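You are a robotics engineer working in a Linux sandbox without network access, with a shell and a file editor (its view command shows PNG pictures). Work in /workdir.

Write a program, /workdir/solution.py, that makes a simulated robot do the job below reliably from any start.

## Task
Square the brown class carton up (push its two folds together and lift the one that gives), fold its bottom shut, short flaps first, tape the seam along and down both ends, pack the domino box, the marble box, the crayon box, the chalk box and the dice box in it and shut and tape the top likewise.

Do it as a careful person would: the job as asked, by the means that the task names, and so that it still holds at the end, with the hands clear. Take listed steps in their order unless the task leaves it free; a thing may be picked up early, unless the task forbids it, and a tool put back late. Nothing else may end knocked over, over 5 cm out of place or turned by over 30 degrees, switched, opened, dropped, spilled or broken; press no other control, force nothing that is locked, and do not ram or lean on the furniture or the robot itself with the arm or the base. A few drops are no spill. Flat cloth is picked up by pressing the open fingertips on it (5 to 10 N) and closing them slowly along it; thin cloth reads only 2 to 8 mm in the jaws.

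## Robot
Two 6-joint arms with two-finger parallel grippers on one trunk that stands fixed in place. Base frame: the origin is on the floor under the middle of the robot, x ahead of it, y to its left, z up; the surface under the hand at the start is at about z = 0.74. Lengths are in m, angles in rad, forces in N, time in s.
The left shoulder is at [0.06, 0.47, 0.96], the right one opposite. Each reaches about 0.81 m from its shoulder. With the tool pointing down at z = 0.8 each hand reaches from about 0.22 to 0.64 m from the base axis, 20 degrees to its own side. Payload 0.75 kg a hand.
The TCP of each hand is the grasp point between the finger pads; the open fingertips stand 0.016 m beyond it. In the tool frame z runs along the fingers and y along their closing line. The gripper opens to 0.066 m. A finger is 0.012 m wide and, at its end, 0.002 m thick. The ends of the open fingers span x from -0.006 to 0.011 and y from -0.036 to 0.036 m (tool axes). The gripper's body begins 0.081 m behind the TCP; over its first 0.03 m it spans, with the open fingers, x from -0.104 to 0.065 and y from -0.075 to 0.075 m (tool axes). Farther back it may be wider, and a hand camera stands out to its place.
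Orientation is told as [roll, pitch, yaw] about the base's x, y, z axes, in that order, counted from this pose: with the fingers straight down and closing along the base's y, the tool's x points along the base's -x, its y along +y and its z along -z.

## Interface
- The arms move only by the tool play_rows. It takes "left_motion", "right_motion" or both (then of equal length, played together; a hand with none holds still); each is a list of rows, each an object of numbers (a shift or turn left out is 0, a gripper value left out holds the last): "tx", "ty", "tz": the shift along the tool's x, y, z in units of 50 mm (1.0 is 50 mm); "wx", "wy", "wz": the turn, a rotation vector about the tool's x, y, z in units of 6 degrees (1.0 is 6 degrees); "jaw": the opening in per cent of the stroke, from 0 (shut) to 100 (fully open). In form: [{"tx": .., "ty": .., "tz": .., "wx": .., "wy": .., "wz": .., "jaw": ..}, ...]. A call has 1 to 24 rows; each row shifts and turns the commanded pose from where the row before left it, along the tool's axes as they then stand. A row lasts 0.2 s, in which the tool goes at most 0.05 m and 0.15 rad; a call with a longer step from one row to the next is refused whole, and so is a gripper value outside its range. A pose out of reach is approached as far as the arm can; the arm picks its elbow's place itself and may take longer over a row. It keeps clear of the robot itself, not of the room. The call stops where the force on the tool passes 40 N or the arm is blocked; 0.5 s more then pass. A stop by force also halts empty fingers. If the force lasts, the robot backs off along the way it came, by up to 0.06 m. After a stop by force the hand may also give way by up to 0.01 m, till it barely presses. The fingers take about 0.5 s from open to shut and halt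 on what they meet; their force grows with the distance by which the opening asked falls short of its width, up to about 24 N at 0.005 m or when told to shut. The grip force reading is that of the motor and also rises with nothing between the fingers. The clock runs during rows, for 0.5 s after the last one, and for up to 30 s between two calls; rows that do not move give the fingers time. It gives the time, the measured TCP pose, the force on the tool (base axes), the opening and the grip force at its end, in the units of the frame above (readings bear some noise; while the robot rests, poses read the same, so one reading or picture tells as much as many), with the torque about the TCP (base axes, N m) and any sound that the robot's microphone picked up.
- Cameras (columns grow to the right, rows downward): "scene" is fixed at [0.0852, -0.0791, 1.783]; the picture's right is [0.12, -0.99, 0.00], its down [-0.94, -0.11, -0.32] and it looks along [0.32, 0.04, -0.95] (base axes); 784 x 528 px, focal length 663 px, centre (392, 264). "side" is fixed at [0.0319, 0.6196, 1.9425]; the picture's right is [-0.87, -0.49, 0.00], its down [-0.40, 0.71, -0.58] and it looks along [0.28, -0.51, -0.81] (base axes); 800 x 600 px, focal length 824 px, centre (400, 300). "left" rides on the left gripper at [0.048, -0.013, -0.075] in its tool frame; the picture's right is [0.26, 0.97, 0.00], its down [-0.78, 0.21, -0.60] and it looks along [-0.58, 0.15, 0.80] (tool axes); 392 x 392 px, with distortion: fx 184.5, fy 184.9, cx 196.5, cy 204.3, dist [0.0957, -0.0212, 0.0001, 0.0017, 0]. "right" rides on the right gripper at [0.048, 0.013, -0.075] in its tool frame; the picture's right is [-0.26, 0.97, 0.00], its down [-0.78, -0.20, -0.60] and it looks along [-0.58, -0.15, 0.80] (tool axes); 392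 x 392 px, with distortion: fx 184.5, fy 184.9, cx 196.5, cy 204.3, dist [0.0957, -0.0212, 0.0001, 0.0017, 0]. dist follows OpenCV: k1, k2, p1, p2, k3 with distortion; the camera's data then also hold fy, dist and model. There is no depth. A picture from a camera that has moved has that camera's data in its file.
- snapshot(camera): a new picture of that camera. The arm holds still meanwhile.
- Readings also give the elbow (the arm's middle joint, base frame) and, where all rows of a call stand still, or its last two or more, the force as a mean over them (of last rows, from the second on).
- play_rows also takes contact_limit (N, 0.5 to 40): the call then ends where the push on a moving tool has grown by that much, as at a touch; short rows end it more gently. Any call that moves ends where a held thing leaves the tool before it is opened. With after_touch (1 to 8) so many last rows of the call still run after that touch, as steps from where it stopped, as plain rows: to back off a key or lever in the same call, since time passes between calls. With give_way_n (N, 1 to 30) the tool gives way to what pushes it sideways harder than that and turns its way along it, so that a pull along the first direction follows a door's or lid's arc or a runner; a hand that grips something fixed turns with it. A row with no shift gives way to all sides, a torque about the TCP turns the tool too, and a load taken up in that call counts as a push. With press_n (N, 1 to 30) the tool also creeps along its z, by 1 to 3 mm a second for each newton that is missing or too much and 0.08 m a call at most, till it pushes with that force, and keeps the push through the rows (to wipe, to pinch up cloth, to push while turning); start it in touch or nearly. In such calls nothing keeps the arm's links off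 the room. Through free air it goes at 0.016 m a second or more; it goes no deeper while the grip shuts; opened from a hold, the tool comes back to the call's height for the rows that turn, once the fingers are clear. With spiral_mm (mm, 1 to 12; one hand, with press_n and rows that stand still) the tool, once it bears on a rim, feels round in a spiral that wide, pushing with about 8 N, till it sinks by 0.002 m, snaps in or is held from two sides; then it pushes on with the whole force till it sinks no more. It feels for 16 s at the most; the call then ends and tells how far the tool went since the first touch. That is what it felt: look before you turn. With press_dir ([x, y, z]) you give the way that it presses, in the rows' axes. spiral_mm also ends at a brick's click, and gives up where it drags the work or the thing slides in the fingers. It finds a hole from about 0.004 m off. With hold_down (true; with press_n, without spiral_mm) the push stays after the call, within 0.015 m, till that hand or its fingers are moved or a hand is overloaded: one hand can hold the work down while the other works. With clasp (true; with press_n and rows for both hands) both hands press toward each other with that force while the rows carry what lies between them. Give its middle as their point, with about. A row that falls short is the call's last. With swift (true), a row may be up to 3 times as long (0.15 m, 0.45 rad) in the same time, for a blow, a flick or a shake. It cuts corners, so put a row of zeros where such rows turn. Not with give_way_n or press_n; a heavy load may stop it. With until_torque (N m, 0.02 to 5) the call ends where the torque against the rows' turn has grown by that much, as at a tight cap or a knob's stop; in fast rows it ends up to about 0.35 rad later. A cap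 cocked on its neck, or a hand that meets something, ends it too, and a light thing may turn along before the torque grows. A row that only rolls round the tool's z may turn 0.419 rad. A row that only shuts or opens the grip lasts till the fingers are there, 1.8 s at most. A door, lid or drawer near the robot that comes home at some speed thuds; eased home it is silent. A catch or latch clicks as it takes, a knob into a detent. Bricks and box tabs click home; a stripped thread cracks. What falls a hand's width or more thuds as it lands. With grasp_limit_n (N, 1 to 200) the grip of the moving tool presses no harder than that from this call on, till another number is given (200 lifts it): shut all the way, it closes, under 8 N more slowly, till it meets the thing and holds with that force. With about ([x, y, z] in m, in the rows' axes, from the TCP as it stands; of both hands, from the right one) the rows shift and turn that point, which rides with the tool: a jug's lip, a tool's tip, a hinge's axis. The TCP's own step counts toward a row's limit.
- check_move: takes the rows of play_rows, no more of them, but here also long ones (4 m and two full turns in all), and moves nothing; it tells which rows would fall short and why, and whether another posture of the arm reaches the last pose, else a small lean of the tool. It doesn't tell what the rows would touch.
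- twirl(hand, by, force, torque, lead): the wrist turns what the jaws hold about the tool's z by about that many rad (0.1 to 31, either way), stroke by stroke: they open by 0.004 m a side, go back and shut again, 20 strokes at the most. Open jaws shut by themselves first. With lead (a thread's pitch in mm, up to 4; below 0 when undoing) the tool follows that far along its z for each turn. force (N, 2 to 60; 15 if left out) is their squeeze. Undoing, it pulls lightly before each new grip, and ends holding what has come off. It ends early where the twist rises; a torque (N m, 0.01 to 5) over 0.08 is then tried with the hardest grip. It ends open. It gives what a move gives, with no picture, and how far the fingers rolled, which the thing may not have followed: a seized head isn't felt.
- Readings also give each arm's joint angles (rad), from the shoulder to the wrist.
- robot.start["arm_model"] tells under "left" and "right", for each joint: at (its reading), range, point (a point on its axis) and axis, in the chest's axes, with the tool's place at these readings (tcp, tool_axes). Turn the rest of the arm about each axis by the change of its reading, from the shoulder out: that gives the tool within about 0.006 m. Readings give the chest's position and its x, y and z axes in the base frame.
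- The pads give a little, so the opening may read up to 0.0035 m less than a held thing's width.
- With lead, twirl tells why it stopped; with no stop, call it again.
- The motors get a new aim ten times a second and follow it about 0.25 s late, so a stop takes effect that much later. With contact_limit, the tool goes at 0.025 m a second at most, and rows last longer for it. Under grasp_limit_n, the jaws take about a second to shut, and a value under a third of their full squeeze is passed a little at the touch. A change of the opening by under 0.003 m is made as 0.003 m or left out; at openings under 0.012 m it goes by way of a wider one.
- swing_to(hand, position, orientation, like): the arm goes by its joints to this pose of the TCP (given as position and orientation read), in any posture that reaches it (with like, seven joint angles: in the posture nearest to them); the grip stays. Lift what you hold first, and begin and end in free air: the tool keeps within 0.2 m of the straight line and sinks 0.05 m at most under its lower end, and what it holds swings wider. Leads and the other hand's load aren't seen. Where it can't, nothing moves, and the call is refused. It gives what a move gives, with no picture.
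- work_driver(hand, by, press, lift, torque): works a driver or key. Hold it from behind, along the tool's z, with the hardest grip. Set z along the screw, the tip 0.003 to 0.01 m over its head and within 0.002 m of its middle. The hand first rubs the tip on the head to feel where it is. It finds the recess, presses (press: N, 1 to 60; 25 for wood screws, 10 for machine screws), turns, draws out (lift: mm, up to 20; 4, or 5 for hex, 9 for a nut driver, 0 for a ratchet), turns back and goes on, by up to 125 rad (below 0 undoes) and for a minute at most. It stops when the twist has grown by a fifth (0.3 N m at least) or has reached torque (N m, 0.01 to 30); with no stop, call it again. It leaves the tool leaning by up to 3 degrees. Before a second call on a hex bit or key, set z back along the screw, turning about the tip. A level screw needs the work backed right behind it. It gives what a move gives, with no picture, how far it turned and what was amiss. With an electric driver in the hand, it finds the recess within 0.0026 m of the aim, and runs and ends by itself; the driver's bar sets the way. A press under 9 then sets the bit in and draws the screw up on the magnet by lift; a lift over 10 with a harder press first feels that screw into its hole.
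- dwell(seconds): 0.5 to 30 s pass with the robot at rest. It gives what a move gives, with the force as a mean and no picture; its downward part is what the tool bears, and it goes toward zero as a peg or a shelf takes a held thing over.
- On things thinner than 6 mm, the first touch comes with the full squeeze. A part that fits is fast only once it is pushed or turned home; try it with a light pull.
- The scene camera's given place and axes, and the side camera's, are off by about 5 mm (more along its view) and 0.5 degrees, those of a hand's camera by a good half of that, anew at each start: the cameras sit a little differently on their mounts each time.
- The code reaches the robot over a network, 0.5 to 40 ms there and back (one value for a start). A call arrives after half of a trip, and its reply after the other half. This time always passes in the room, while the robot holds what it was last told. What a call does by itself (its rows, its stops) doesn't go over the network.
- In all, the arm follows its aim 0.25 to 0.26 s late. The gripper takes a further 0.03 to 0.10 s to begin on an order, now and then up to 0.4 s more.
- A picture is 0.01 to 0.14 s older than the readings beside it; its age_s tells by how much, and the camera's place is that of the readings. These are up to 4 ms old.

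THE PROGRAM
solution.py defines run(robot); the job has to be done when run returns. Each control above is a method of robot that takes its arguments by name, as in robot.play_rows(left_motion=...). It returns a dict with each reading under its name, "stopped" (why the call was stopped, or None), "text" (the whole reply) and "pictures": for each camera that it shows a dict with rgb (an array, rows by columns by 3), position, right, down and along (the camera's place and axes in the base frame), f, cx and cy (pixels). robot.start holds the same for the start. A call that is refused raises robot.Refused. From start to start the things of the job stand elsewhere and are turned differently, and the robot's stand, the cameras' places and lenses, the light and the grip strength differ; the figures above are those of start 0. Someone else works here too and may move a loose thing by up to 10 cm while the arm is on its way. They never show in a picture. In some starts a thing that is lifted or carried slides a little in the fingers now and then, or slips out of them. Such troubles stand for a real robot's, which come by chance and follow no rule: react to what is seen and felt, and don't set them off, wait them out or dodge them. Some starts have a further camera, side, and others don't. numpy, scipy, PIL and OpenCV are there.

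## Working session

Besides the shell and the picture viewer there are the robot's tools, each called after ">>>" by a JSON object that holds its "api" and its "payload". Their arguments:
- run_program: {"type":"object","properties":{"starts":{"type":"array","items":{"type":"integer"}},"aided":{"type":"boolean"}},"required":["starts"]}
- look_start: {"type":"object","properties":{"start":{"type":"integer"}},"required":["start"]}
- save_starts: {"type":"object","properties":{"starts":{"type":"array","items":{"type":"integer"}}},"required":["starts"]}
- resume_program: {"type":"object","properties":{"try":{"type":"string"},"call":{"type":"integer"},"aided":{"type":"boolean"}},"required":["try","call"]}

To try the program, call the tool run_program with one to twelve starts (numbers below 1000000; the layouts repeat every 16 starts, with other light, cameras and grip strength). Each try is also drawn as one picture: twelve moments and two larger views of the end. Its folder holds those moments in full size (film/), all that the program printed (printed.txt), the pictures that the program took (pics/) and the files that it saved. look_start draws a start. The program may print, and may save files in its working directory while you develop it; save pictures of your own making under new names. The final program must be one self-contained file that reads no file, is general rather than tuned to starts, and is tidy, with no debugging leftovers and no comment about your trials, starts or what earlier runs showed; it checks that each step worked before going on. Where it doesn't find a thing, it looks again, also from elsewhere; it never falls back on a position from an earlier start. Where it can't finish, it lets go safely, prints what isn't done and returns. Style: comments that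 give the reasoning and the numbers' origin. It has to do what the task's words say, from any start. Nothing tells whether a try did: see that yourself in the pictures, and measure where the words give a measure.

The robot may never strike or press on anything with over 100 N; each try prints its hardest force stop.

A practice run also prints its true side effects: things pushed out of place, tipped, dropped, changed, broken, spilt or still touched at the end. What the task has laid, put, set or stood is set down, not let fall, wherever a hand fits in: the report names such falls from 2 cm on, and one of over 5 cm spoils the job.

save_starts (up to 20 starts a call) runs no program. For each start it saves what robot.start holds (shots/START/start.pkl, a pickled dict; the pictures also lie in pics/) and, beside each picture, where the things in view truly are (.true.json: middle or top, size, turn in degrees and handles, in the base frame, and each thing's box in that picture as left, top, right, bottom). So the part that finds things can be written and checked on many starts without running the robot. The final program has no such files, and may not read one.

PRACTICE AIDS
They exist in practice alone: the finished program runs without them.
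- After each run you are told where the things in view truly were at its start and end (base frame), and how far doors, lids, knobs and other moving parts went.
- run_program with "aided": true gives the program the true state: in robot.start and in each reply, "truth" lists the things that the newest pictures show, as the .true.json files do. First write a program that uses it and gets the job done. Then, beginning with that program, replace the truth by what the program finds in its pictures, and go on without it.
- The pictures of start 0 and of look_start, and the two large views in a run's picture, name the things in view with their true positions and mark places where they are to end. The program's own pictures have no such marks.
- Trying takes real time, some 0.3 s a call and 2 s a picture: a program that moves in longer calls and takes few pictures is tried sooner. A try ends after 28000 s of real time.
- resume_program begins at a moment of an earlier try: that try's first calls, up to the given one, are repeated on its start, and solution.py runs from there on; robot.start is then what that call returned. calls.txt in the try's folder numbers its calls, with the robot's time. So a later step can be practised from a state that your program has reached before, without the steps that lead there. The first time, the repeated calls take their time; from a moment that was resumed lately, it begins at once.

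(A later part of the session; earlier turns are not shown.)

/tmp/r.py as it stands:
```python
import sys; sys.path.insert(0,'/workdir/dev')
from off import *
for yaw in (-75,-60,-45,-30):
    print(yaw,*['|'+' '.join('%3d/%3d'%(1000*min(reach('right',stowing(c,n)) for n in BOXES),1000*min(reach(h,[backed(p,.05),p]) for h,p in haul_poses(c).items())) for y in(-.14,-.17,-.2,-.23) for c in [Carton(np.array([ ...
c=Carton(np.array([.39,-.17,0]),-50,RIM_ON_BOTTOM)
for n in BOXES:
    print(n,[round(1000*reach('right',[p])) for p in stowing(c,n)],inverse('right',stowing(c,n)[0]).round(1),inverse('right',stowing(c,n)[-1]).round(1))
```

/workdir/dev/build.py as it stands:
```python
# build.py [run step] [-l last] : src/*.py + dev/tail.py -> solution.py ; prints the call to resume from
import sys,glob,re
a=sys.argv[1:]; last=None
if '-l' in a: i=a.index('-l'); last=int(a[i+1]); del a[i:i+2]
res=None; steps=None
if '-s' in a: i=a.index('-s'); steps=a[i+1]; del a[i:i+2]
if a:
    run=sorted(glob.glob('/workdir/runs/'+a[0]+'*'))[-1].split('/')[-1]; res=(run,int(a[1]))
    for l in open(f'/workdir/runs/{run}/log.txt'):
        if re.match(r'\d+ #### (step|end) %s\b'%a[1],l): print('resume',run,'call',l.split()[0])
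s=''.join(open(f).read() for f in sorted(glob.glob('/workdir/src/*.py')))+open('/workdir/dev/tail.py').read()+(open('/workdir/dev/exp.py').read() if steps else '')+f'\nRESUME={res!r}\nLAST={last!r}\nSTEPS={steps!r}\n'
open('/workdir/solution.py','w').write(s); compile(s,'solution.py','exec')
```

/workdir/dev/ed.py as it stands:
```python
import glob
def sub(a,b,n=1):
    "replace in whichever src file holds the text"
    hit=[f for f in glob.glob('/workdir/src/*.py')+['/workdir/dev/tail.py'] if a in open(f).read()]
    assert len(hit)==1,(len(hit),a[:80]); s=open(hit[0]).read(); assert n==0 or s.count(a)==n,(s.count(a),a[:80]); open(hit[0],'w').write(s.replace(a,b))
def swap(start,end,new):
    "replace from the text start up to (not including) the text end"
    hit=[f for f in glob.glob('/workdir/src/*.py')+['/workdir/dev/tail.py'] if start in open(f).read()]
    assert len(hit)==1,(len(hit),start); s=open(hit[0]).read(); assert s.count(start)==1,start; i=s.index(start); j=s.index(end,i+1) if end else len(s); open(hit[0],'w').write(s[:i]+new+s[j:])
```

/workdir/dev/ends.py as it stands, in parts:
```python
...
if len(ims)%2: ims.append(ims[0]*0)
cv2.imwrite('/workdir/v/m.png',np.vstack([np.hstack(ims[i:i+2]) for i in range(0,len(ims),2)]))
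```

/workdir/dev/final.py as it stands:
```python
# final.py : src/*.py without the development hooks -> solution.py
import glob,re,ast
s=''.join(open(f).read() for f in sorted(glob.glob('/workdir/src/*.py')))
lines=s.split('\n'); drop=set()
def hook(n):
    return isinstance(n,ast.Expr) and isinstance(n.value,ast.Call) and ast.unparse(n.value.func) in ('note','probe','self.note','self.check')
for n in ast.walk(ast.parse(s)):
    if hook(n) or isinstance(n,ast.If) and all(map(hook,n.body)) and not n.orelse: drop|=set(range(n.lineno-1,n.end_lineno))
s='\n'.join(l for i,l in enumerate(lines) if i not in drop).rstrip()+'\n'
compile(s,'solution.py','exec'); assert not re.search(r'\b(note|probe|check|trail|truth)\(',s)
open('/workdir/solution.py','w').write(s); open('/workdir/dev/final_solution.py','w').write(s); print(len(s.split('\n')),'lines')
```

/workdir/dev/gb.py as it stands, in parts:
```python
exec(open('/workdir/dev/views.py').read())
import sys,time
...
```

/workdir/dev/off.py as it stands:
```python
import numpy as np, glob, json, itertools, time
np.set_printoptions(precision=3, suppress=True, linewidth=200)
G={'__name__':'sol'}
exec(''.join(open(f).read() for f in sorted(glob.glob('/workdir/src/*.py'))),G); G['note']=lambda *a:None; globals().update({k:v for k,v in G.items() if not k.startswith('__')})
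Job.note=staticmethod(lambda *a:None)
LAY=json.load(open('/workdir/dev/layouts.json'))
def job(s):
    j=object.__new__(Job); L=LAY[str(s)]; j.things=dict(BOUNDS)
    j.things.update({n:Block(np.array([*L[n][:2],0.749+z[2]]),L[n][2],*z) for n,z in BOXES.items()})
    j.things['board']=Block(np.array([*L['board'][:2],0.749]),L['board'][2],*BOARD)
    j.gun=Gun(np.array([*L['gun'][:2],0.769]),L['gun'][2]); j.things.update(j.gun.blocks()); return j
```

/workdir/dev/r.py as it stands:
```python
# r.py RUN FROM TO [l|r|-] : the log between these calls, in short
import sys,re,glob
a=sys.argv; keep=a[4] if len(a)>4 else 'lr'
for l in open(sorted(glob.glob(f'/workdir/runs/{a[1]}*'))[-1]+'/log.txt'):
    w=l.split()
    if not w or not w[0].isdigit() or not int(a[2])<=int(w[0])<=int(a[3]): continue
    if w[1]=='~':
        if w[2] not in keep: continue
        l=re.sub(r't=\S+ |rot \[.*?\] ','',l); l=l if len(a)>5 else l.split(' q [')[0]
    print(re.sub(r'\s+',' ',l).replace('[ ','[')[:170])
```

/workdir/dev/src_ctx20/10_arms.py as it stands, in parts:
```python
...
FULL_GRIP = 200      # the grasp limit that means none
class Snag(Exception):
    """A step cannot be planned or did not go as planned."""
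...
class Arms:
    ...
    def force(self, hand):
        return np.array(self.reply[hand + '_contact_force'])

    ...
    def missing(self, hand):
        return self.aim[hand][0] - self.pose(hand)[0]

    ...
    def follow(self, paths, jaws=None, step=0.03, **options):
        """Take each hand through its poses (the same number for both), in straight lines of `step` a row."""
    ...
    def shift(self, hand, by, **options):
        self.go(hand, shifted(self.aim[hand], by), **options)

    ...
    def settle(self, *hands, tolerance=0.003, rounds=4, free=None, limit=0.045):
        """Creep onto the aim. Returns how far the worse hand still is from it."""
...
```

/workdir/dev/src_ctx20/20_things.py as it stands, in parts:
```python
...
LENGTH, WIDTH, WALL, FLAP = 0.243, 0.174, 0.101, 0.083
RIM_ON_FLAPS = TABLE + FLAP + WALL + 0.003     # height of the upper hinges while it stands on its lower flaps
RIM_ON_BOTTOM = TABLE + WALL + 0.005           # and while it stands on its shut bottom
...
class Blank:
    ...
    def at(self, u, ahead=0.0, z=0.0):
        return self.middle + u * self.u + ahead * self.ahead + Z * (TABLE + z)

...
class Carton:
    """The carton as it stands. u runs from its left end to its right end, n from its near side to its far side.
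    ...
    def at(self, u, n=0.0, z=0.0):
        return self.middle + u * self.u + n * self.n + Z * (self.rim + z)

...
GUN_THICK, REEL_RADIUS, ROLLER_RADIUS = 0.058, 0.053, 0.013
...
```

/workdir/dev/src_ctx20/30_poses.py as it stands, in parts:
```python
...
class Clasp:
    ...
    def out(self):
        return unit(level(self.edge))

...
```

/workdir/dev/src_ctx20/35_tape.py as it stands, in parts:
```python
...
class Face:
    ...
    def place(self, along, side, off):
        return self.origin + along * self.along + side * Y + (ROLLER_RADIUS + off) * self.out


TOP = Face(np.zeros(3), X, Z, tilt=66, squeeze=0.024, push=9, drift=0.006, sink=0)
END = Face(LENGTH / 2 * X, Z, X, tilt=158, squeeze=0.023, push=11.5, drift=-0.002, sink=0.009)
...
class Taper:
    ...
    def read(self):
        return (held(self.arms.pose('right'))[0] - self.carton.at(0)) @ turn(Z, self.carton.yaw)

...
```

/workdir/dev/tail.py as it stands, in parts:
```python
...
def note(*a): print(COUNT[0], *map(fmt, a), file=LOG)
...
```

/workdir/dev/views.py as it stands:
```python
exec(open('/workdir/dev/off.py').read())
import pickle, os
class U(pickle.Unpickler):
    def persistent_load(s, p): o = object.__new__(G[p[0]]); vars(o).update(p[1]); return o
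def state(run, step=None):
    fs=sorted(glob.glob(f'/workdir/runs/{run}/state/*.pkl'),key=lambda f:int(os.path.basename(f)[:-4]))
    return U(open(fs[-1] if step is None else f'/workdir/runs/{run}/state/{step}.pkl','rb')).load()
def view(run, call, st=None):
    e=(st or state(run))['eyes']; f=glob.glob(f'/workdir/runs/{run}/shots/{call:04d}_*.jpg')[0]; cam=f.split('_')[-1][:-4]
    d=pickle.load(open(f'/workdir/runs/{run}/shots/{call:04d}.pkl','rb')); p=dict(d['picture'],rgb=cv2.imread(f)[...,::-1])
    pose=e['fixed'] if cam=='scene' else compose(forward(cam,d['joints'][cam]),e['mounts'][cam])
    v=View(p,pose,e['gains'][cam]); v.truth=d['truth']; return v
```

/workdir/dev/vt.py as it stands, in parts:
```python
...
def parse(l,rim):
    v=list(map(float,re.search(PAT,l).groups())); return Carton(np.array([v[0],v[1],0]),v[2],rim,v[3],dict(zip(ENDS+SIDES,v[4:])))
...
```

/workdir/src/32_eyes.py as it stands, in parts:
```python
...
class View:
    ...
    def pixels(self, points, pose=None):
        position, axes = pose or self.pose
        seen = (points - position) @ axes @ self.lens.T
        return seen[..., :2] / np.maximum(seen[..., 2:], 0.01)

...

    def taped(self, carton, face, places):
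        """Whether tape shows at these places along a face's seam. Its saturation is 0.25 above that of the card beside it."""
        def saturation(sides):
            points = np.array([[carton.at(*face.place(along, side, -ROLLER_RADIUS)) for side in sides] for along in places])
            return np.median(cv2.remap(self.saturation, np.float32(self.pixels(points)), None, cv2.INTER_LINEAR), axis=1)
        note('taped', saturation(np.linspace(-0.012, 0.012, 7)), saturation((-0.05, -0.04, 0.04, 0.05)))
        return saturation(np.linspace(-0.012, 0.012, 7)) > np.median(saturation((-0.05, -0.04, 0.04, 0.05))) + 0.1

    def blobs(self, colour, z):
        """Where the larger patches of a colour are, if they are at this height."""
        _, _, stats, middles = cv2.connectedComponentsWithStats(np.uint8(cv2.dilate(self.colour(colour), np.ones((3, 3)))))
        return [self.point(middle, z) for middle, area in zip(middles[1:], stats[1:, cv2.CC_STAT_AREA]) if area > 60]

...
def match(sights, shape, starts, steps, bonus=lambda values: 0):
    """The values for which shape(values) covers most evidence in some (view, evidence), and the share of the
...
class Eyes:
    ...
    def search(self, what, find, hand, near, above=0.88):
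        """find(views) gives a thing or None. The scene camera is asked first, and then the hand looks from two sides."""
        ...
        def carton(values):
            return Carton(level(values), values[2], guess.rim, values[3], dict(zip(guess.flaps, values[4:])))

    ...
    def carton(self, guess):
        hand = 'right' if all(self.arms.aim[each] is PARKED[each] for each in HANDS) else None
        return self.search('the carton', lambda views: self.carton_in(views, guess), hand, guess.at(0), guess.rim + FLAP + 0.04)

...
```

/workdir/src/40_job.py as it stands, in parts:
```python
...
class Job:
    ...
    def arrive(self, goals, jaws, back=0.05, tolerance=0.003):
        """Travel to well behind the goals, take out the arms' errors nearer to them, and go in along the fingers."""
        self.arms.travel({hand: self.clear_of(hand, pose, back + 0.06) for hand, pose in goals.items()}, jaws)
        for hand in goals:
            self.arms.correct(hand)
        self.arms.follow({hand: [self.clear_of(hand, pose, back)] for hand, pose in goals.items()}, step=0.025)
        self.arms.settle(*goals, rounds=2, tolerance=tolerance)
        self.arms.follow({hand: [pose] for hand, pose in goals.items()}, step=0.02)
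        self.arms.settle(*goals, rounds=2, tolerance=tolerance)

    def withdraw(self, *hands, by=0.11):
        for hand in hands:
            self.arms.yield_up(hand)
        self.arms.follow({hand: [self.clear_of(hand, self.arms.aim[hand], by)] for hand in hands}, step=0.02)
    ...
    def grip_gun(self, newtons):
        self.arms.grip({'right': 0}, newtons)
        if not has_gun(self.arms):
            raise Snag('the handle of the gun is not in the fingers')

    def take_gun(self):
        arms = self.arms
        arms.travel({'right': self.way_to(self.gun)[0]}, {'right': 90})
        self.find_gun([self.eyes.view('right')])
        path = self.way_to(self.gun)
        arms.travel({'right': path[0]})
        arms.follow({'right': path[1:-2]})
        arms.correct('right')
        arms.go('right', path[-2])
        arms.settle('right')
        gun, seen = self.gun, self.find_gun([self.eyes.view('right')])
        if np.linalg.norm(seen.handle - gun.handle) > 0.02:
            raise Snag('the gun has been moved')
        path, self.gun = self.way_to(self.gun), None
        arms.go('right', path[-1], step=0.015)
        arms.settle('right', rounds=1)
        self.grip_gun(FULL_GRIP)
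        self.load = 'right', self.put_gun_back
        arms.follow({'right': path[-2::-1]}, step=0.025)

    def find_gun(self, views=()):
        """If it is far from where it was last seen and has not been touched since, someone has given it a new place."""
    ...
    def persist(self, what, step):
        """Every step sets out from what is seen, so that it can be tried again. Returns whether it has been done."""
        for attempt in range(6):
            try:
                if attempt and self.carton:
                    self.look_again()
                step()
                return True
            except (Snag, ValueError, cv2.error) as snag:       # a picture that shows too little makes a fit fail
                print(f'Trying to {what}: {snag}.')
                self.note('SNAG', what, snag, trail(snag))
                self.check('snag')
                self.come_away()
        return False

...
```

```bash
cd /workdir; awk '/#### step 13/{p=1} p' runs/132_start65/log.txt | grep -v "    ~\|== \|carry\|bench\|stroke" | cut -c1-200 | sed -n '30,70p'; python3 dev/r.py 132_start65 957 976 r | cut -c1-170; ls runs/132_start65/shots | grep jpg | tail -24 | tr '\n' ' '
```

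```text
1066 fit C(0.384,-0.180 y-45.5 c90 L90 R90 N50 F50) 0.938 0.010
1066 gun Gun(handle=array([ 0.476, -0.588,  0.769]), yaw=np.float64(17.25), side=1) 0.880 0.871
1066 taped [0.409 0.421 0.422 0.437 0.747 0.55  0.654 0.569 0.425 0.43  0.428 0.415] [0.393 0.394 0.399 0.404 0.401 0.402 0.398 0.401 0.402 0.408 0.393 0.39 ]
1066 room -0.001 0.012
1084 fit C(0.367,-0.164 y-47.2 c90 L90 R90 N50 F50) 0.942 0.010
1099 gun Gun(handle=array([ 0.473, -0.586,  0.769]), yaw=np.float64(17.25), side=1) 0.958 0.664
1103 gun Gun(handle=array([ 0.478, -0.586,  0.769]), yaw=np.float64(17.25), side=1) 0.912 0.978
1107   !! heard: thud
1107   !! stopped in row 15 (right hand): the held thing left the tool; the commanded pose is now the measured one
1107 SNAG shut the top and tape one half of it stopped in row 15 (right hand): the held thing left the tool; the commanded pose is now the measured one take_gun:1976 < tape_half:2115
1119 fit C(0.375,-0.170 y-46.6 c90 L90 R90 N50 F50) 0.946 0.007
1119 gun Gun(handle=array([ 0.54 , -0.62 ,  0.769]), yaw=np.float64(60.375), side=1) 0.834 0.867
1119 lay gun Gun(handle=array([ 0.54 , -0.62 ,  0.769]), yaw=np.float64(60.375), side=1) Gun(handle=array([ 0.476, -0.598,  0.769]), yaw=np.float64(17.25), side=1)
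1135 gun Gun(handle=array([ 0.477, -0.597,  0.769]), yaw=np.float64(19.125), side=1) 0.872 0.870
1135 taped [0.41  0.414 0.435 0.43  0.593 0.545 0.557 0.584 0.412 0.423 0.421 0.416] [0.403 0.386 0.4   0.391 0.392 0.399 0.402 0.393 0.399 0.397 0.395 0.395]
1135 room 0.015 0.012
1150 gun Gun(handle=array([ 0.474, -0.595,  0.769]), yaw=np.float64(18.0), side=1) 0.937 0.682
1155 gun Gun(handle=array([ 0.479, -0.595,  0.769]), yaw=np.float64(18.375), side=1) 0.947 0.933
1164    top 0.020 [0.02  0.017 0.057] ['thud'] False [ 1.   0.7 12.7]
1165    top 0.021 [0.021 0.019 0.059] [] False [ 0.   2.6 14.3]
1166    top 0.023 [0.023 0.02  0.059] [] False [-1.5  1.1 15.8]
1167    top 0.024 [0.024 0.021 0.06 ] [] False [-2.9  2.9 17.2]
1168    top 0.032 [0.032 0.021 0.06 ] [] False [-3.8  2.8 17.2]
1169    top 0.042 [0.042 0.021 0.06 ] [] False [-3.1  2.6 17.2]
1170    top 0.049 [0.049 0.021 0.06 ] [] False [-2.3  2.6 16.1]
1171    top 0.058 [0.058 0.02  0.061] [] False [-2.5  2.4 16.8]
1172    top 0.069 [0.069 0.019 0.061] [] False [-3.1  1.4 17.8]
1173    top 0.076 [0.076 0.02  0.061] [] False [-2.4  1.4 18.2]
1176    dab 0.060 0 [0.063 0.008 0.071] False
1180    dab 0.060 -1 [ 0.067 -0.     0.07 ] False
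1196 SNAG shut the top and tape one half of it the roller does not meet the carton press_on:1317 < find_seam:1345 < draw:1379 < tape_half:2117
1201   !! stopped in row 10 (right hand): the held thing left the tool; the commanded pose is now the measured one
1212 fit C(0.375,-0.182 y-46.5 c90 L90 R90 N50 F50) 0.948 0.007
1212 gun Gun(handle=array([ 0.453, -0.639,  0.769]), yaw=np.float64(33.75), side=1) 0.878 0.885
1212 taped [0.403 0.425 0.435 0.421 0.66  0.528 0.585 0.458 0.419 0.436 0.42  0.413] [0.399 0.403 0.392 0.4   0.391 0.394 0.393 0.398 0.396 0.396 0.397 0.401]
1212 room 0.012 0.012
1229 gun Gun(handle=array([ 0.45 , -0.638,  0.769]), yaw=np.float64(33.0), side=1) 0.929 0.787
1233 gun Gun(handle=array([ 0.453, -0.637,  0.769]), yaw=np.float64(33.375), side=1) 0.932 0.913
1243    top -0.015 [-0.015  0.012  0.045] [] False [2.3 3.3 8. ]
1244    top -0.015 [-0.015  0.013  0.044] [] False [1.1 5.7 9.5]
1245    top -0.009 [-0.009  0.015  0.045] [] False [1.7 4.3 9.9]
957 ~ r at [0.51 -0.581 0.76 ] miss [4 1 -1] bias [-3 -7 -4] F [-12 2 16] w 0.0582
958 ~ r at [0.514 -0.583 0.76 ] miss [0 3 -1] bias [0 -6 -5] F [-10 1 12] w 0.0586
959 ~ r at [0.516 -0.586 0.76 ] miss [-2 7 -1] bias [0 -6 -5] F [-8 0 10] w 0.0218
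960 ~ r at [0.498 -0.565 0.994] miss [2 4 25] bias [0 -6 -5] F [0 1 -5] w 0.0218
962 ~ r at [0.389 -0.171 1.132] miss [0 -4 8] bias [0 0 0] F [2 3 -2] w 0.0218
963 ~ r at [0.389 -0.172 1.11 ] miss [-1 -3 4] bias [0 0 0] F [1 2 -3] w 0.0218
964 ~ r at [0.331 -0.107 1.079] miss [0 1 -2] bias [0 0 0] F [-2 -3 -2] w 0.0218
965 ~ r at [0.332 -0.102 1.074] miss [-2 -2 -10] bias [0 0 0] F [0 0 3] w 0.0218
966 ~ r at [0.332 -0.1 1.07 ] miss [-3 -3 -15] bias [0 0 0] F [-1 2 7] w 0.0218
967 ~ r at [0.331 -0.101 1.066] miss [-2 -3 -14] bias [0 0 0] F [0 1 7] w 0.0218
968 ~ r at [0.33 -0.102 1.056] miss [-1 -2 -7] bias [0 0 0] F [0 -1 0] w 0.0218
969 ~ r at [0.33 -0.102 1.045] miss [0 -2 -8] bias [0 0 0] F [-1 0 1] w 0.0218
970 ~ r at [0.33 -0.101 1.034] miss [-1 -2 -8] bias [0 0 0] F [0 0 0] w 0.0218
971 ~ r at [0.331 -0.1 1.033] miss [-2 -3 -17] bias [0 0 0] F [-3 -6 13] w 0.0218
972 ~ r at [0.336 -0.105 1.028] miss [0 -5 -13] bias [0 0 0] F [-2 -3 10] w 0.0218
972 top -0.018 [-0.018 0.015 -0.012] ['snap'] False [-1.7 -3.1 9.6] 
973 ~ r at [0.336 -0.104 1.028] miss [6 -13 -12] bias [0 0 0] F [-2 4 9] w 0.0218
973 top -0.019 [-0.019 0.017 -0.013] [] False [-1.9 4.2 9. ] 
974 ~ r at [0.336 -0.104 1.027] miss [12 -20 -12] bias [0 0 0] F [-2 10 8] w 0.0218
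974 top -0.023 [-0.023 0.019 -0.014] [] False [-1.9 9.9 7.9] 
975 ~ r at [0.356 -0.127 1.017] miss [-2 -3 -2] bias [0 0 0] F [0 1 0] w 0.0218
975 top 0.011 [0.011 0.009 -0.023] [] True [-0.5 1.3 0.1] 
975 SNAG shut the top and tape one half of it the gun has turned in the fingers draw:1366 < tape_half:2117 
976 == snag t=1676 None l miss [3 0 -2] F [0 1 14] w 0.0659 r miss [-2 -3 -2] F [0 1 0] w 0.0218 
0917_scene.jpg 0935_scene.jpg 0951_right.jpg 0956_right.jpg 0976_scene.jpg 0996_scene.jpg 1014_scene.jpg 1028_right.jpg 1033_right.jpg 1046_scene.jpg 1066_scene.jpg 1084_scene.jpg 1099_right.jpg 1103_right.jpg 1108_scene.jpg 1119_scene.jpg 1135_scene.jpg 1150_right.jpg 1155_right.jpg 1197_scene.jpg 1212_scene.jpg 1229_right.jpg 1233_right.jpg 1305_scene.jpg 
```

```bash
cd /workdir; cat > /tmp/m.py <<'EOF'
exec(open('/workdir/dev/views.py').read())
run='132_start65'; st=state(run); out=[]
for c in (909,935,976,1014,1046,1197,1212,1305):
    v=view(run,c,st); im=cv2.imread(glob.glob(f'/workdir/runs/{run}/shots/{c:04d}_*.jpg')[0]); x,y=np.int32(v.pixels(np.array([0.385,-0.18,0.88])))
    im=cv2.copyMakeBorder(im,150,150,150,150,0)[y+150-130:y+150+130,x+150-130:x+150+130]; im=cv2.resize(im,(390,390),interpolation=cv2.INTER_CUBIC); cv2.putText(im,str(c),(5,20),0,0.7,(255,255,255),2); out.append(im)
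cv2.imwrite('/workdir/v/m.png',np.vstack([np.hstack(out[:4]),np.hstack(out[4:])]))
EOF
python3 /tmp/m.py
```

```text
(no output)
```

View /workdir/v/m.png

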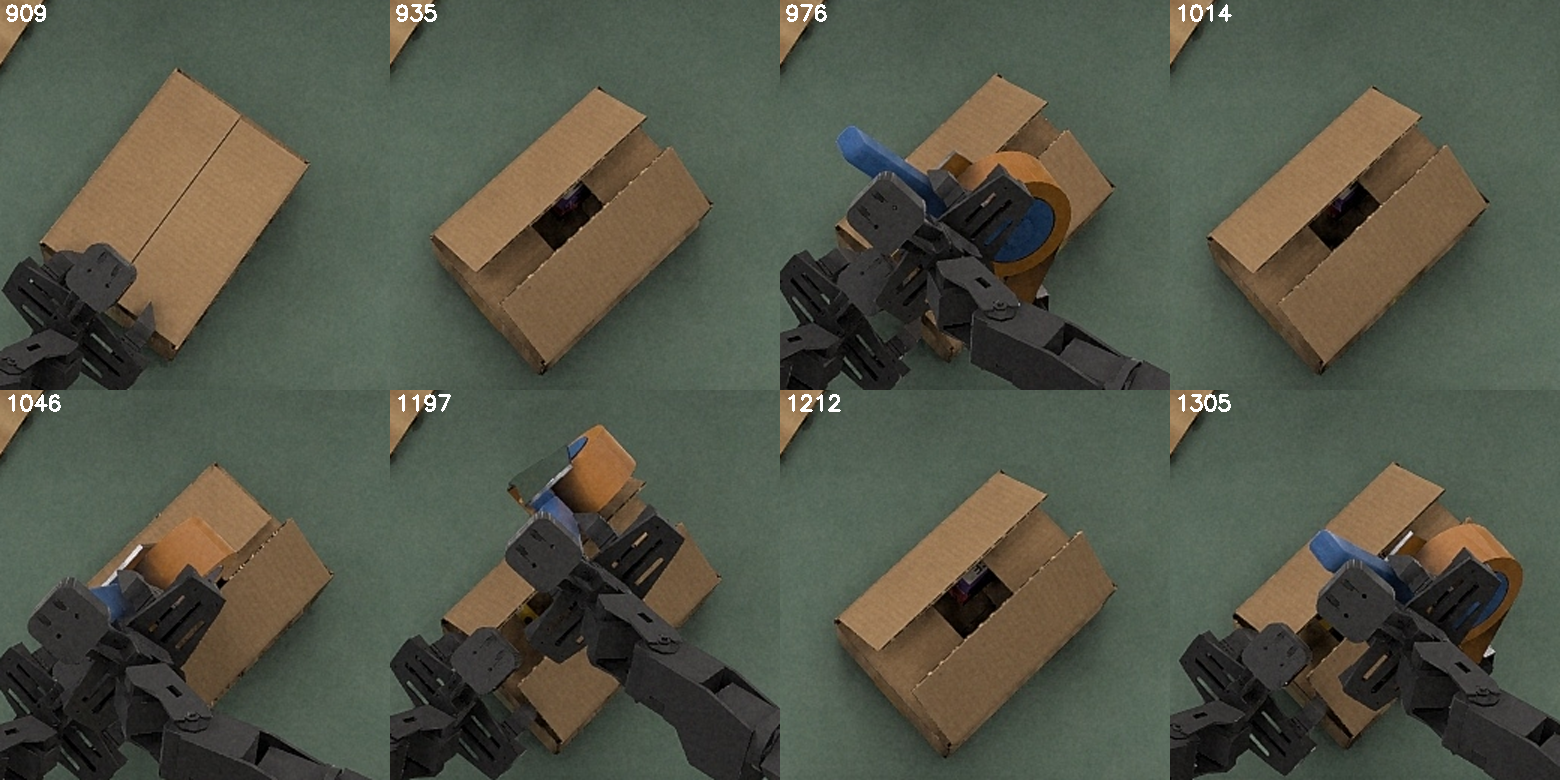

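```bash
cd /workdir; for r in 132_start66 132_start70; do grep -m1 -B7 -A2 "!! stopped in row 1 (right hand): the force" runs/$r/log.txt | cut -c1-215 | sed 's/the force on the tool passed.*one//'; done; cat > /tmp/t.py <<'EOF'
exec(open('/workdir/dev/views.py').read())
import re
rows=[]
for d in sorted(glob.glob('/workdir/runs/13[02]_*')):
    run=d.split('/')[-1]; st=state(run); C=None; step=0
    for l in open(d+'/log.txt'):
        m=re.match(r'\d+ #### step (\d+)',l)
        if m: step=int(m[1])
        m=re.match(r'\d+ fit C\(([-\d.]+),([-\d.]+) y([-\d.]+)',l)
        if m: C=Carton(np.array([float(m[1]),float(m[2]),0]),float(m[3]),RIM_ON_FLAPS if step<8 else RIM_ON_BOTTOM)
        m=re.match(r'(\d+) taped \[(.*?)\]',l)
        if m:
            n=len(m[2].split()); c=int(m[1])
            try: v=view(run,c,st)
            except IndexError: continue
            face,places=(TOP,(np.arange(12)-5.5)*LENGTH/12) if n==12 else (END,(-0.011,-0.03,-0.048))
            def s(img,sides): return np.median(cv2.remap(img,np.float32(v.pixels(np.array([[C.at(*face.place(a,x,-ROLLER_RADIUS)) for x in sides] for a in places]))),None,cv2.INTER_LINEAR),axis=1)
            mid,out=np.linspace(-0.012,0.012,7),(-0.05,-0.04,0.04,0.05)
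            t=s(v.saturation,mid)>np.median(s(v.saturation,out))+0.1; r=s(v.value,mid)/np.median(s(v.value,out))
            if t.any(): rows.append((n,r[t].min(),r[t].max(),int(t.sum()),run,c))
for n in 12,3:
    R=sorted(x for x in rows if x[0]==n); print(n,len(R)); 
    for x in R[:14]+R[-1:]: print('  %.2f %.2f'%x[1:3],*x[3:])
EOF
python3 /tmp/t.py
```

```text
217     ~ r t=423.8 at [ 0.46  -0.282  1.039] miss [-4 -2  6] rot [ 0 -1  0] bias [ 2  3 -1] F [3 2 1] w 0.0330 q [0.4 0.3 1.2 0.1 1.7 1.3]
218     ~ l t=424.5 at [ 0.243 -0.016  1.032] miss [ 0  1 -2] rot [1 0 0] bias [ 1 -3  1] F [-1  2  0] w 0.0330 q [ 1.3  0.1  1.6 -0.4  0.7  0.6]
218     ~ r t=424.5 at [ 0.456 -0.282  1.045] miss [ 0 -1  1] rot [0 0 0] bias [-2  1  4] F [3 2 1] w 0.0330 q [0.4 0.3 1.2 0.1 1.6 1.3]
219     ~ l t=425.7 at [ 0.264 -0.04   0.993] miss [-1  0 -1] rot [0 0 0] bias [ 1 -3  1] F [-1  3  0] w 0.0330 q [ 1.3  0.3  1.6 -0.4  0.6  0.6]
219     ~ r t=425.7 at [ 0.458 -0.28   1.026] miss [ -5   0 -30] rot [-2  4  1] bias [-2  1  4] F [ 2 -1 25] w 0.0330 q [0.4 0.2 1.4 0.1 1.5 1.3]
220     ~ l t=426.8 at [ 0.263 -0.041  0.992] miss [0 1 0] rot [1 0 0] bias [ 0 -3  1] F [-1  3  0] w 0.0330 q [ 1.3  0.3  1.6 -0.4  0.6  0.6]
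220     ~ r t=426.8 at [ 0.458 -0.28   1.026] miss [ -4  -1 -30] rot [-2  4  1] bias [ -5   2 -20] F [-2 -2 39] w 0.0332 q [0.4 0.2 1.4 0.1 1.5 1.3]
221   !! stopped in row 1 (right hand): 
221     ~ l t=427.4 at [ 0.263 -0.041  0.993] miss [ 0  1 -1] rot [0 0 0] bias [0 0 0] F [0 1 0] w 0.0330 q [ 1.3  0.3  1.6 -0.4  0.6  0.6]
221     ~ r t=427.4 at [ 0.458 -0.28   1.026] miss [ -5  -1 -31] rot [-2  4  1] bias [0 0 0] F [-2  0  4] w 0.0332 q [0.4 0.2 1.4 0.1 1.5 1.3]
366 gun Gun(handle=array([ 0.439, -0.533,  0.769]), yaw=np.float64(-13.5), side=1) 0.936 0.842
367     ~ r t=687.3 at [ 0.466 -0.562  1.008] miss [-4  0 11] rot [-1 -1  0] bias [0 0 0] F [2 0 1] w 0.0597 q [ 0.1 -0.1  2.  -0.8  0.9 -1.7]
368     ~ r t=690.0 at [ 0.477 -0.543  0.82 ] miss [-4 -5 -3] rot [-1  0  0] bias [0 0 0] F [0 0 1] w 0.0597 q [-0.1  0.3  2.4 -2.4  0.4 -0.4]
369     ~ r t=690.7 at [ 0.475 -0.542  0.798] miss [ 0 -2  1] rot [-1  0  0] bias [-3 -4 -2] F [0 0 1] w 0.0597 q [-0.1  0.4  2.4 -2.8  0.4 -0.2]
370 gun Gun(handle=array([ 0.444, -0.532,  0.769]), yaw=np.float64(-12.75), side=1) 0.928 0.920
371     ~ r t=692.2 at [ 0.477 -0.541  0.756] miss [ 3 -1  3] rot [0 0 0] bias [-3 -4 -2] F [-13   2  15] w 0.0600 q [-0.1  0.5  2.3 -2.9  0.5 -0.1]
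372     ~ r t=693.2 at [ 0.477 -0.541  0.756] miss [ 3 -1  3] rot [0 0 0] bias [ 0 -5  0] F [-17   6  17] w 0.0597 q [-0.1  0.5  2.3 -2.9  0.5 -0.1]
373   !! stopped in row 1 (right hand): 
373     ~ r t=694.0 at [ 0.479 -0.547  0.756] miss [2 5 3] rot [0 0 0] bias [0 0 0] F [-1  1  4] w 0.0220 q [-0.1  0.5  2.3 -2.9  0.5 -0.1]
373 SNAG tape the other half of the bottom stopped in row 1 (right hand):  grip:278 < 
12 129
  0.01 0.13 3 132_start75 950
  0.05 0.16 4 132_start65 1066
  0.08 0.18 4 132_start65 917
  0.09 0.20 4 132_start65 1212
  0.13 0.17 3 132_start65 996
  0.14 0.22 3 132_start65 1135
  0.14 0.26 4 130_start60 891
  0.22 0.22 1 130_start60 1030
  0.99 1.05 8 130_start57 965
  1.00 1.07 8 132_start66 1109
  1.00 1.04 8 130_start78 943
  1.01 1.04 7 130_start78 366
  1.02 1.06 12 130_start78 1092
  1.02 1.08 12 132_start74 1490
  1.09 1.11 8 130_start69 477
3 75
  0.97 1.00 3 130_start61 1150
  0.98 1.01 3 132_start66 422
  0.99 1.03 3 130_start63 364
  0.99 1.05 3 130_start60 362
  0.99 1.01 3 130_start57 968
  1.00 1.02 3 132_start70 315
  1.00 1.04 3 132_start85 400
  1.00 1.04 3 132_start83 515
  1.00 1.04 3 132_start58 348
  1.00 1.03 3 130_start67 328
  1.00 1.04 3 132_start65 366
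  1.00 1.02 3 130_start67 1164
  1.00 1.03 3 132_start83 1291
  1.00 1.03 3 132_start75 389
  1.11 1.12 3 130_start69 1177
```

```bash
cd /workdir; cat > /tmp/g.py <<'EOF'
import glob,re,numpy as np
for f in sorted(glob.glob('/workdir/runs/13[02]*/log.txt')):
    L=open(f).read().split('\n'); out=[]
    for i,l in enumerate(L):
        if re.match(r'\d+ gun Gun',l) and re.search(r'~ r .* 0\.7[56]\d? *\] miss',L[i+1]):
            k=i+1
            while not re.search(r'w 0\.02',L[k]) and k<i+5: k+=1
            g=lambda s:(float(re.search(r'at \[.*? ([\d.]+) *\]',s)[1]),re.search(r'F \[(.*?)\]',s)[1].split(),re.search(r'q \[(.*)\]',s)[1].split())
            try: a=g(L[k-1] if '~' in L[k-1] else L[k-2]); b=g(L[k])
            except Exception: continue
            out.append('%.0f:%s,%s>%s'%(a[0]*1000,a[1][0],a[1][2],b[1][2])); q=a[2]
    if out: print(f.split('/')[-2][4:],' '.join(out[:6]),'q',' '.join(q[2:5]))
EOF
python3 /tmp/g.py
```

```text
start55 758:-1,2>3 758:0,2>2 759:-1,1>2 758:-1,2>1 q 2.5 -2.8 0.7
start56 757:-1,1>0 757:0,2>2 758:0,3>0 758:-1,2>2 q 2.4 2.9 0.6
start57 761:-1,3>0 759:-1,2>3 759:-1,1>3 758:-1,3>3 q 2.4 1.6 0.8
start60 758:-1,1>2 758:-1,2>3 758:-1,2>3 757:-1,0>3 758:-1,2>2 q 2.5 2.9 0.6
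start61 758:-1,2>2 757:-9,9>2 757:-1,2>2 758:-1,2>0 757:-1,2>3 q 2.4 -3. 0.6
start63 756:-2,1>0 759:-1,3>3 758:-1,2>3 758:-1,2>2 q 2.7 -2.9 0.8
start67 758:-14,15>5 758:-8,10>6 758:-10,12>4 758:-11,12>4 q 2.5 2.5 0.7
start69 759:-1,1>3 758:-2,1>2 759:-1,1>1 759:-1,0>3 q 2.1 1.6 0.7
start78 758:-1,2>1 757:-1,1>2 758:-1,1>2 756:-1,-1>1 q 2.7 -2.9 0.8
start58 758:-16,16>7 758:-22,23>12 758:-16,18>6 758:-20,21>7 q 2.3 2.1 0.6
start64 757:-1,1>1 757:-1,0>1 757:-1,1>1 757:-1,1>2 q 2.4 2.2 0.7
start65 760:-11,14>9 761:-7,9>8 760:-10,12>10 760:-13,15>10 761:-12,16>10 760:-8,11>9 q 2. 1.4 0.8
start66 758:0,0>3 758:0,2>2 757:-2,1>0 758:-1,2>2 q 2.4 -2.8 0.6
start68 758:-1,2>1 757:0,-1>0 756:-1,0>0 757:-1,1>2 q 2.4 2.6 0.6
start70 757:-2,0>1 756:-17,17>4 758:-3,3>4 759:-2,1>1 758:-2,1>1 759:0,1>1 q 2.4 -2.9 0.5
start74 759:-8,9>4 758:-3,4>8 759:-1,2>3 759:-5,5>3 759:-8,10>4 759:-4,6>6 q 2.3 2.1 0.6
start75 757:-15,17>6 757:-16,16>6 758:0,1>2 759:-1,2>2 q 2.4 -2.5 0.6
start83 758:-2,2>2 758:-1,2>5 758:-1,0>1 757:-1,2>1 q 2.5 2.6 0.7
start85 760:-2,2>2 760:-1,1>3 761:0,1>1 760:-1,2>1 761:-1,1>1 q 2. 1.5 0.7
```

```bash
cd /workdir; cat > /tmp/e.py <<'EOF'
exec(open('/workdir/dev/ed.py').read())
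swap("    def taped(self, carton, face, places):", "    def blobs(self, colour, z):", '''    def taped(self, carton, face, places):
        """Whether tape shows at these places along a face's seam. Its saturation is 0.25 above that of the card beside it.
        So may be that of the gap between flaps that stand ajar, but the gap is dark, and the tape as bright as the card."""
        def colour(sides):
            points = np.array([[carton.at(*face.place(along, side, -ROLLER_RADIUS)) for side in sides] for along in places])
            return np.median(cv2.remap(np.dstack([self.saturation, self.value]), np.float32(self.pixels(points)), None, cv2.INTER_LINEAR), axis=1)

        seam, card = colour(np.linspace(-0.012, 0.012, 7)), np.median(colour((-0.05, -0.04, 0.04, 0.05)), axis=0)
        note('taped', seam[:, 0], seam[:, 1] / card[1], card)
        return (seam[:, 0] > card[0] + 0.1) & (seam[:, 1] > 0.7 * card[1])

''')
sub("""        self.arms.follow({hand: [pose] for hand, pose in goals.items()}, step=0.02)
        self.arms.settle(*goals, rounds=2, tolerance=tolerance)
""","""        self.arms.follow({hand: [pose] for hand, pose in goals.items()}, step=0.02)
        for hand in goals:
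            if self.arms.force(hand)[2] > 18 and self.arms.missing(hand)[2] < -0.02:      # friction alone reads up to 15 N
                raise Snag(f'the {hand} hand has come down on something')
        self.arms.settle(*goals, rounds=2, tolerance=tolerance)
""")
sub("""        arms.settle('right', rounds=1)
        self.grip_gun(FULL_GRIP)
""","""        arms.settle('right', rounds=1)
        for _ in range(2):
            if arms.force('right')[2] > 8:       # the fingertips bear on the table, where they would jam as they shut
                arms.shift('right', 0.003 * Z)
        self.grip_gun(FULL_GRIP)
""")
sub("for attempt in range(6):\n            try:","for attempt in range(9):\n            try:")
EOF
python3 /tmp/e.py; python3 dev/build.py; cat > /tmp/t.py <<'EOF'
exec(open('/workdir/dev/views.py').read())
for run,c,C in ('132_start65',917,(0.386,-0.161,-36.2)),('132_start65',1212,(0.375,-0.182,-46.5)),('132_start74',1490,(0.374,-0.167,-45)):
    print(view(run,c).taped(Carton(np.array([*C[:2],0]),C[2],RIM_ON_BOTTOM),TOP,(np.arange(12)-5.5)*LENGTH/12)*1)
EOF
python3 /tmp/t.py; grep -h "SNAG" runs/13[02]*/log.txt | sed 's/^[0-9]* SNAG //; s/; the commanded pose is now the measured one//; s/:[0-9]*//g; s/stopped in row [0-9]*//; s/shut the .* and tape one half of it/half/; s/tape the other half of the [a-z]*/half/; s/pack the [a-z]* box/pack/' | cut -c1-130 | sort | uniq -c | sort -rn
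```

```text
[0 0 0 0 0 0 0 0 0 0 0 0]
[0 0 0 0 0 0 0 0 0 0 0 0]
[1 1 1 1 1 1 1 1 1 1 1 1]
      6 half the end of the carton has got out of the gun's reach tape_half
      5 half nothing was felt under the hand touch_down < drag < lay_gun < bring_gun < ready_gun < tape_half
      3 half the gun has turned in the fingers draw < tape_half
      3 half  (right hand) the held thing left the tool take_gun < tape_half
      2 square the carton up the fingers have slipped off the fold square
      2 pack  (right hand) the held thing left the tool take < get_box < pack
      2 pack  (left hand) the held thing left the tool take < get_box < pack
      2 half the roller does not meet the carton press_on < find_seam < draw < tape_half
      1 square the carton up the carton rises without opening square
      1 square the carton up the carton has not opened square
      1 pull the carton square the carton is out of the left hand's reach fetch < true_up
      1 pack the domino box is not in the fingers take < get_box < pack
      1 half the tape does not take on the seam find_seam < draw < tape_half
      1 half the tape does not reach down the end tape_half
      1 half  (right hand) the held thing left the tool put_gun_back < tape_half
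      1 half  (right hand) the held thing left the tool move < press_on < press_true < roll_down < end < tape_half
      1 half  (right hand) the held thing left the tool move < fly < tape_half
      1 half  (right hand) the held thing left the tool lay_gun < bring_gun < ready_gun < tape_half
      1 half  (right hand) the held thing left the tool glide < travel < __init__ < tape_half
      1 half  (right hand) the force on the tool passed its limit at 42 N (the readings are from after the stop) settle < arrive < fold_sh
      1 half  (right hand) the force on the tool passed its limit at 40 N (the readings are from after the stop) take_gun < tape_half
      1 half  (right hand) the force on the tool passed its limit at 40 N (the readings are from after the stop) grip < grip_gun < take_gu
```

```bash
cd /workdir; python3 dev/build.py 132_start65 13
```

```text
resume 132_start65 call 823
```

>>> {"api": "resume_program", "payload": {"try": "132_start65", "call": 823}}

```text
start 65: the program ran to its end; ended at 2047 s after 401 calls; force stops 0; side effects: none; picture: runs/133_start65/film.png
truly, at the start (base frame, m): domino box middle [0.64, 0.069, 0.767], turned -27.0 degrees; brown class carton inside top [0.426, -0.165, 0.828], turned -106.0 degrees; marble box middle [0.512, 0.112, 0.768], turned -34.0 degrees; crayon box middle [0.599, 0.259, 0.763], turned -32.0 degrees; chalk box middle [0.69, 0.156, 0.762], turned -25.0 degrees; dice box middle [0.558, 0.183, 0.765], turned -28.0 degrees; brown class carton front bottom flap middle [0.378, -0.152, 0.742], turned to 0.0 degrees (shut 90.0, open 0.0); brown class carton back bottom flap middle [0.331, -0.315, 0.752], turned to 0.0 degrees (shut 90.0, open 0.0); brown class carton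 back wall middle [0.422, -0.341, 0.752], turned to 178.0 degrees (shut 90.0, open 0.0); brown class carton left bottom flap middle [0.392, -0.119, 0.749], turned to 0.0 degrees (shut 90.0, open 0.0); brown class carton left wall middle [0.478, -0.144, 0.749], turned to 2.0 degrees (shut 90.0, open 0.0); brown class carton right bottom flap middle [0.325, -0.35, 0.745], turned to -0.0 degrees (shut 90.0, open 0.0); brown class carton right wall middle [0.412, -0.375, 0.745], turned to 2.0 degrees (shut 90.0, open 0.0); brown class carton front top flap middle [0.559, -0.203, 0.742], turned to 0.0 degrees (shut 90.0, open 0.0); brown class carton back top flap middle [0.512, -0.367, 0.752], turned to 0.0 degrees (shut 90.0, open 0.0); brown class carton left top flap middle [0.565, -0.169, 0.749], turned to 0.0 degrees (shut 90.0, open 0.0)
truly, at the end (base frame, m): brown class carton middle [0.428, -0.102, 0.792], turned -46.0 degrees; domino box middle [0.425, -0.17, 0.765], turned 133.0 degrees; brown class carton inside top [0.365, -0.161, 0.748], turned -46.0 degrees; marble box middle [0.382, -0.241, 0.766], turned 133.0 degrees; crayon box middle [0.294, -0.153, 0.761], turned -48.0 degrees; chalk box middle [0.356, -0.094, 0.76], turned -46.0 degrees; dice box middle [0.301, -0.156, 0.791], turned -46.0 degrees
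truly, parts that move: brown class carton front bottom flap turns from 90 (shut) to 0 (open) degrees: 0 at the start, -27.9 to 90.3 on the way, 90 at the end; brown class carton back bottom flap turns from 90 (shut) to 0 (open) degrees: 0 at the start, -28.7 to 90.3 on the way, 90 at the end; brown class carton back wall turns from 90 (shut) to 0 (open) degrees: 178 at the start, 45 to 178 on the way, 89.5 at the end; brown class carton left bottom flap turns from 90 (shut) to 0 (open) degrees: 0 at the start, -6.2 to 126.8 on the way, 89.7 at the end; brown class carton left wall turns from 90 (shut) to 0 (open) degrees: 2 at the start, 2 to 135 on the way, 90.5 at the end; brown class carton right bottom flap turns from 90 (shut) to 0 (open) degrees: -0 at the start, -2.4 to 118.9 on the way, 89.7 at the end; brown class carton right wall turns from 90 (shut) to 0 (open) degrees: 2 at the start, 2 to 135 on the way, 90.5 at the end; brown class carton front top flap turns from 90 (shut) to 0 (open) degrees: 0 at the start, -22.1 to 90.3 on the way, 90.2 at the end
Trying to shut the top and tape one half of it: the end of the carton has got out of the gun's reach.
```

```bash
cd /workdir; python3 dev/final.py; cat > dev/lint.py <<'EOF'
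import ast,re,collections
s=open('/workdir/solution.py').read(); t=ast.parse(s)
words=collections.Counter(re.findall(r'[A-Za-z_]\w*',ast.unparse(t)))
for n in ast.walk(t):
    if isinstance(n,(ast.FunctionDef,ast.ClassDef)) and words[n.name]<2: print('unused def',n.name)
    if isinstance(n,ast.FunctionDef):
        st={x.id:x.lineno for x in ast.walk(n) if isinstance(x,ast.Name) and isinstance(x.ctx,ast.Store)}; ld={x.id for x in ast.walk(n) if isinstance(x,ast.Name) and isinstance(x.ctx,ast.Load)}
        for k in st:
            if k not in ld and k!='_': print('unused local',n.name,k,st[k])
        for a in n.args.args:
            if a.arg not in ld and a.arg!='self': print('unused arg',n.name,a.arg,n.lineno)
for n in t.body:
    for x in ast.walk(n) if isinstance(n,(ast.Assign,)) else []:
        if isinstance(x,ast.Name) and isinstance(x.ctx,ast.Store) and words[x.id]<2: print('unused const',x.id)
    if isinstance(n,(ast.Import,ast.ImportFrom)):
        for a in n.names:
            if words[(a.asname or a.name)]<2: print('unused import',a.name)
at=collections.Counter((x.attr,type(x.ctx).__name__) for x in ast.walk(t) if isinstance(x,ast.Attribute))
print('unread attrs',[a for a,c in at if c=='Store' and (a,'Load') not in at])
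L=s.split('\n')
for i,l in enumerate(L):
    if i>2 and l.startswith(' ') and L[i-1]==L[i-2]=='' or L[i-3:i]==['']*3: print('blank',i+1)
    if l!=l.rstrip(): print('trailing',i+1)
print('long',[(i+1,len(l)) for i,l in enumerate(L) if len(l)>145]); print(len(L))
EOF
python3 dev/lint.py; grep -n -i -E "\b(trial|trials|tries|run|runs|starts|layout|debug|todo|practice|truth|earlier|measured|showed)\b" solution.py | grep -E "#|\"\"\"" | cut -c1-170; grep -n "open(\|import \|print(" solution.py | cut -c1-150
```

```text
2463 lines
unused local rim count 902
unused local roll_down at 1378
unused arg room_behind floor 1967
unused local turn_over room 2209
unused arg room floor 1992
unused arg room floor 2029
unread attrs []
long [(756, 148), (890, 146), (961, 147), (1090, 150), (1431, 153), (2016, 146), (2245, 153), (2409, 154)]
2463
437:    the table, u runs along that wall to the right fold, and `ahead` from the bottom flaps to the top flaps."""
467:    """The carton as it stands. u runs from its left end to its right end, n from its near side to its far side.
1323:        """Roll toward `end`. Yields where the roller is after each step, and whether it has run off an edge."""
2:import itertools
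3:from dataclasses import dataclass, field, replace
4:from functools import cached_property, partial
6:import cv2
7:import numpy as np
8:from scipy.optimize import least_squares
9:from scipy.spatial.transform import Rotation
415:    def footprint(self):
453:    def footprint(self):
523:    def footprint(self):
1056:            if np.linalg.norm(self.blank().footprint() - blank.footprint(), axis=1).max() > 0.008:
1502:            yield self.clearance(blank.footprint()) + 0.012
1517:                            key=lambda b: np.linalg.norm(b.footprint() - blank.footprint()))
1627:            yield self.clearance(carton.footprint()) + 0.005
1660:                yield self.clearance(option[2].footprint()) / 2
1735:            yield self.clearance(carton.footprint()) + 0.008
2006:        body = np.vstack([part.footprint() for part in gun.blocks().values()])
2023:        inward, body = unit(level(SHOULDER['right'] - top)), np.vstack([part.footprint() for part in gun.blocks().values()])
2170:            rest, slack = goal.yaw - self.carton.yaw, 0.005 - min(0, self.clearance(self.carton.footprint()))
2177:                    free = self.clearance(np.vstack([carton.footprint() for carton in cartons[1:]])) + slack
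2207:        goal = roomiest(places, lambda carton, floor: min(plan(carton)[0], self.clearance(carton.footprint())), 'turn the carton over', 0.02)
2234:        return min(self.clearance(box.footprint(), but), self.carton.block().distance(box.footprint())) + 0.005
2421:                print(f'While coming away: {snag}.')
2442:                print(f'Trying to {what}: {snag}.')
2462:    print('Not done: ' + '; '.join(what for what, _ in steps) + '.' if steps else 'The carton is packed and taped.')
```

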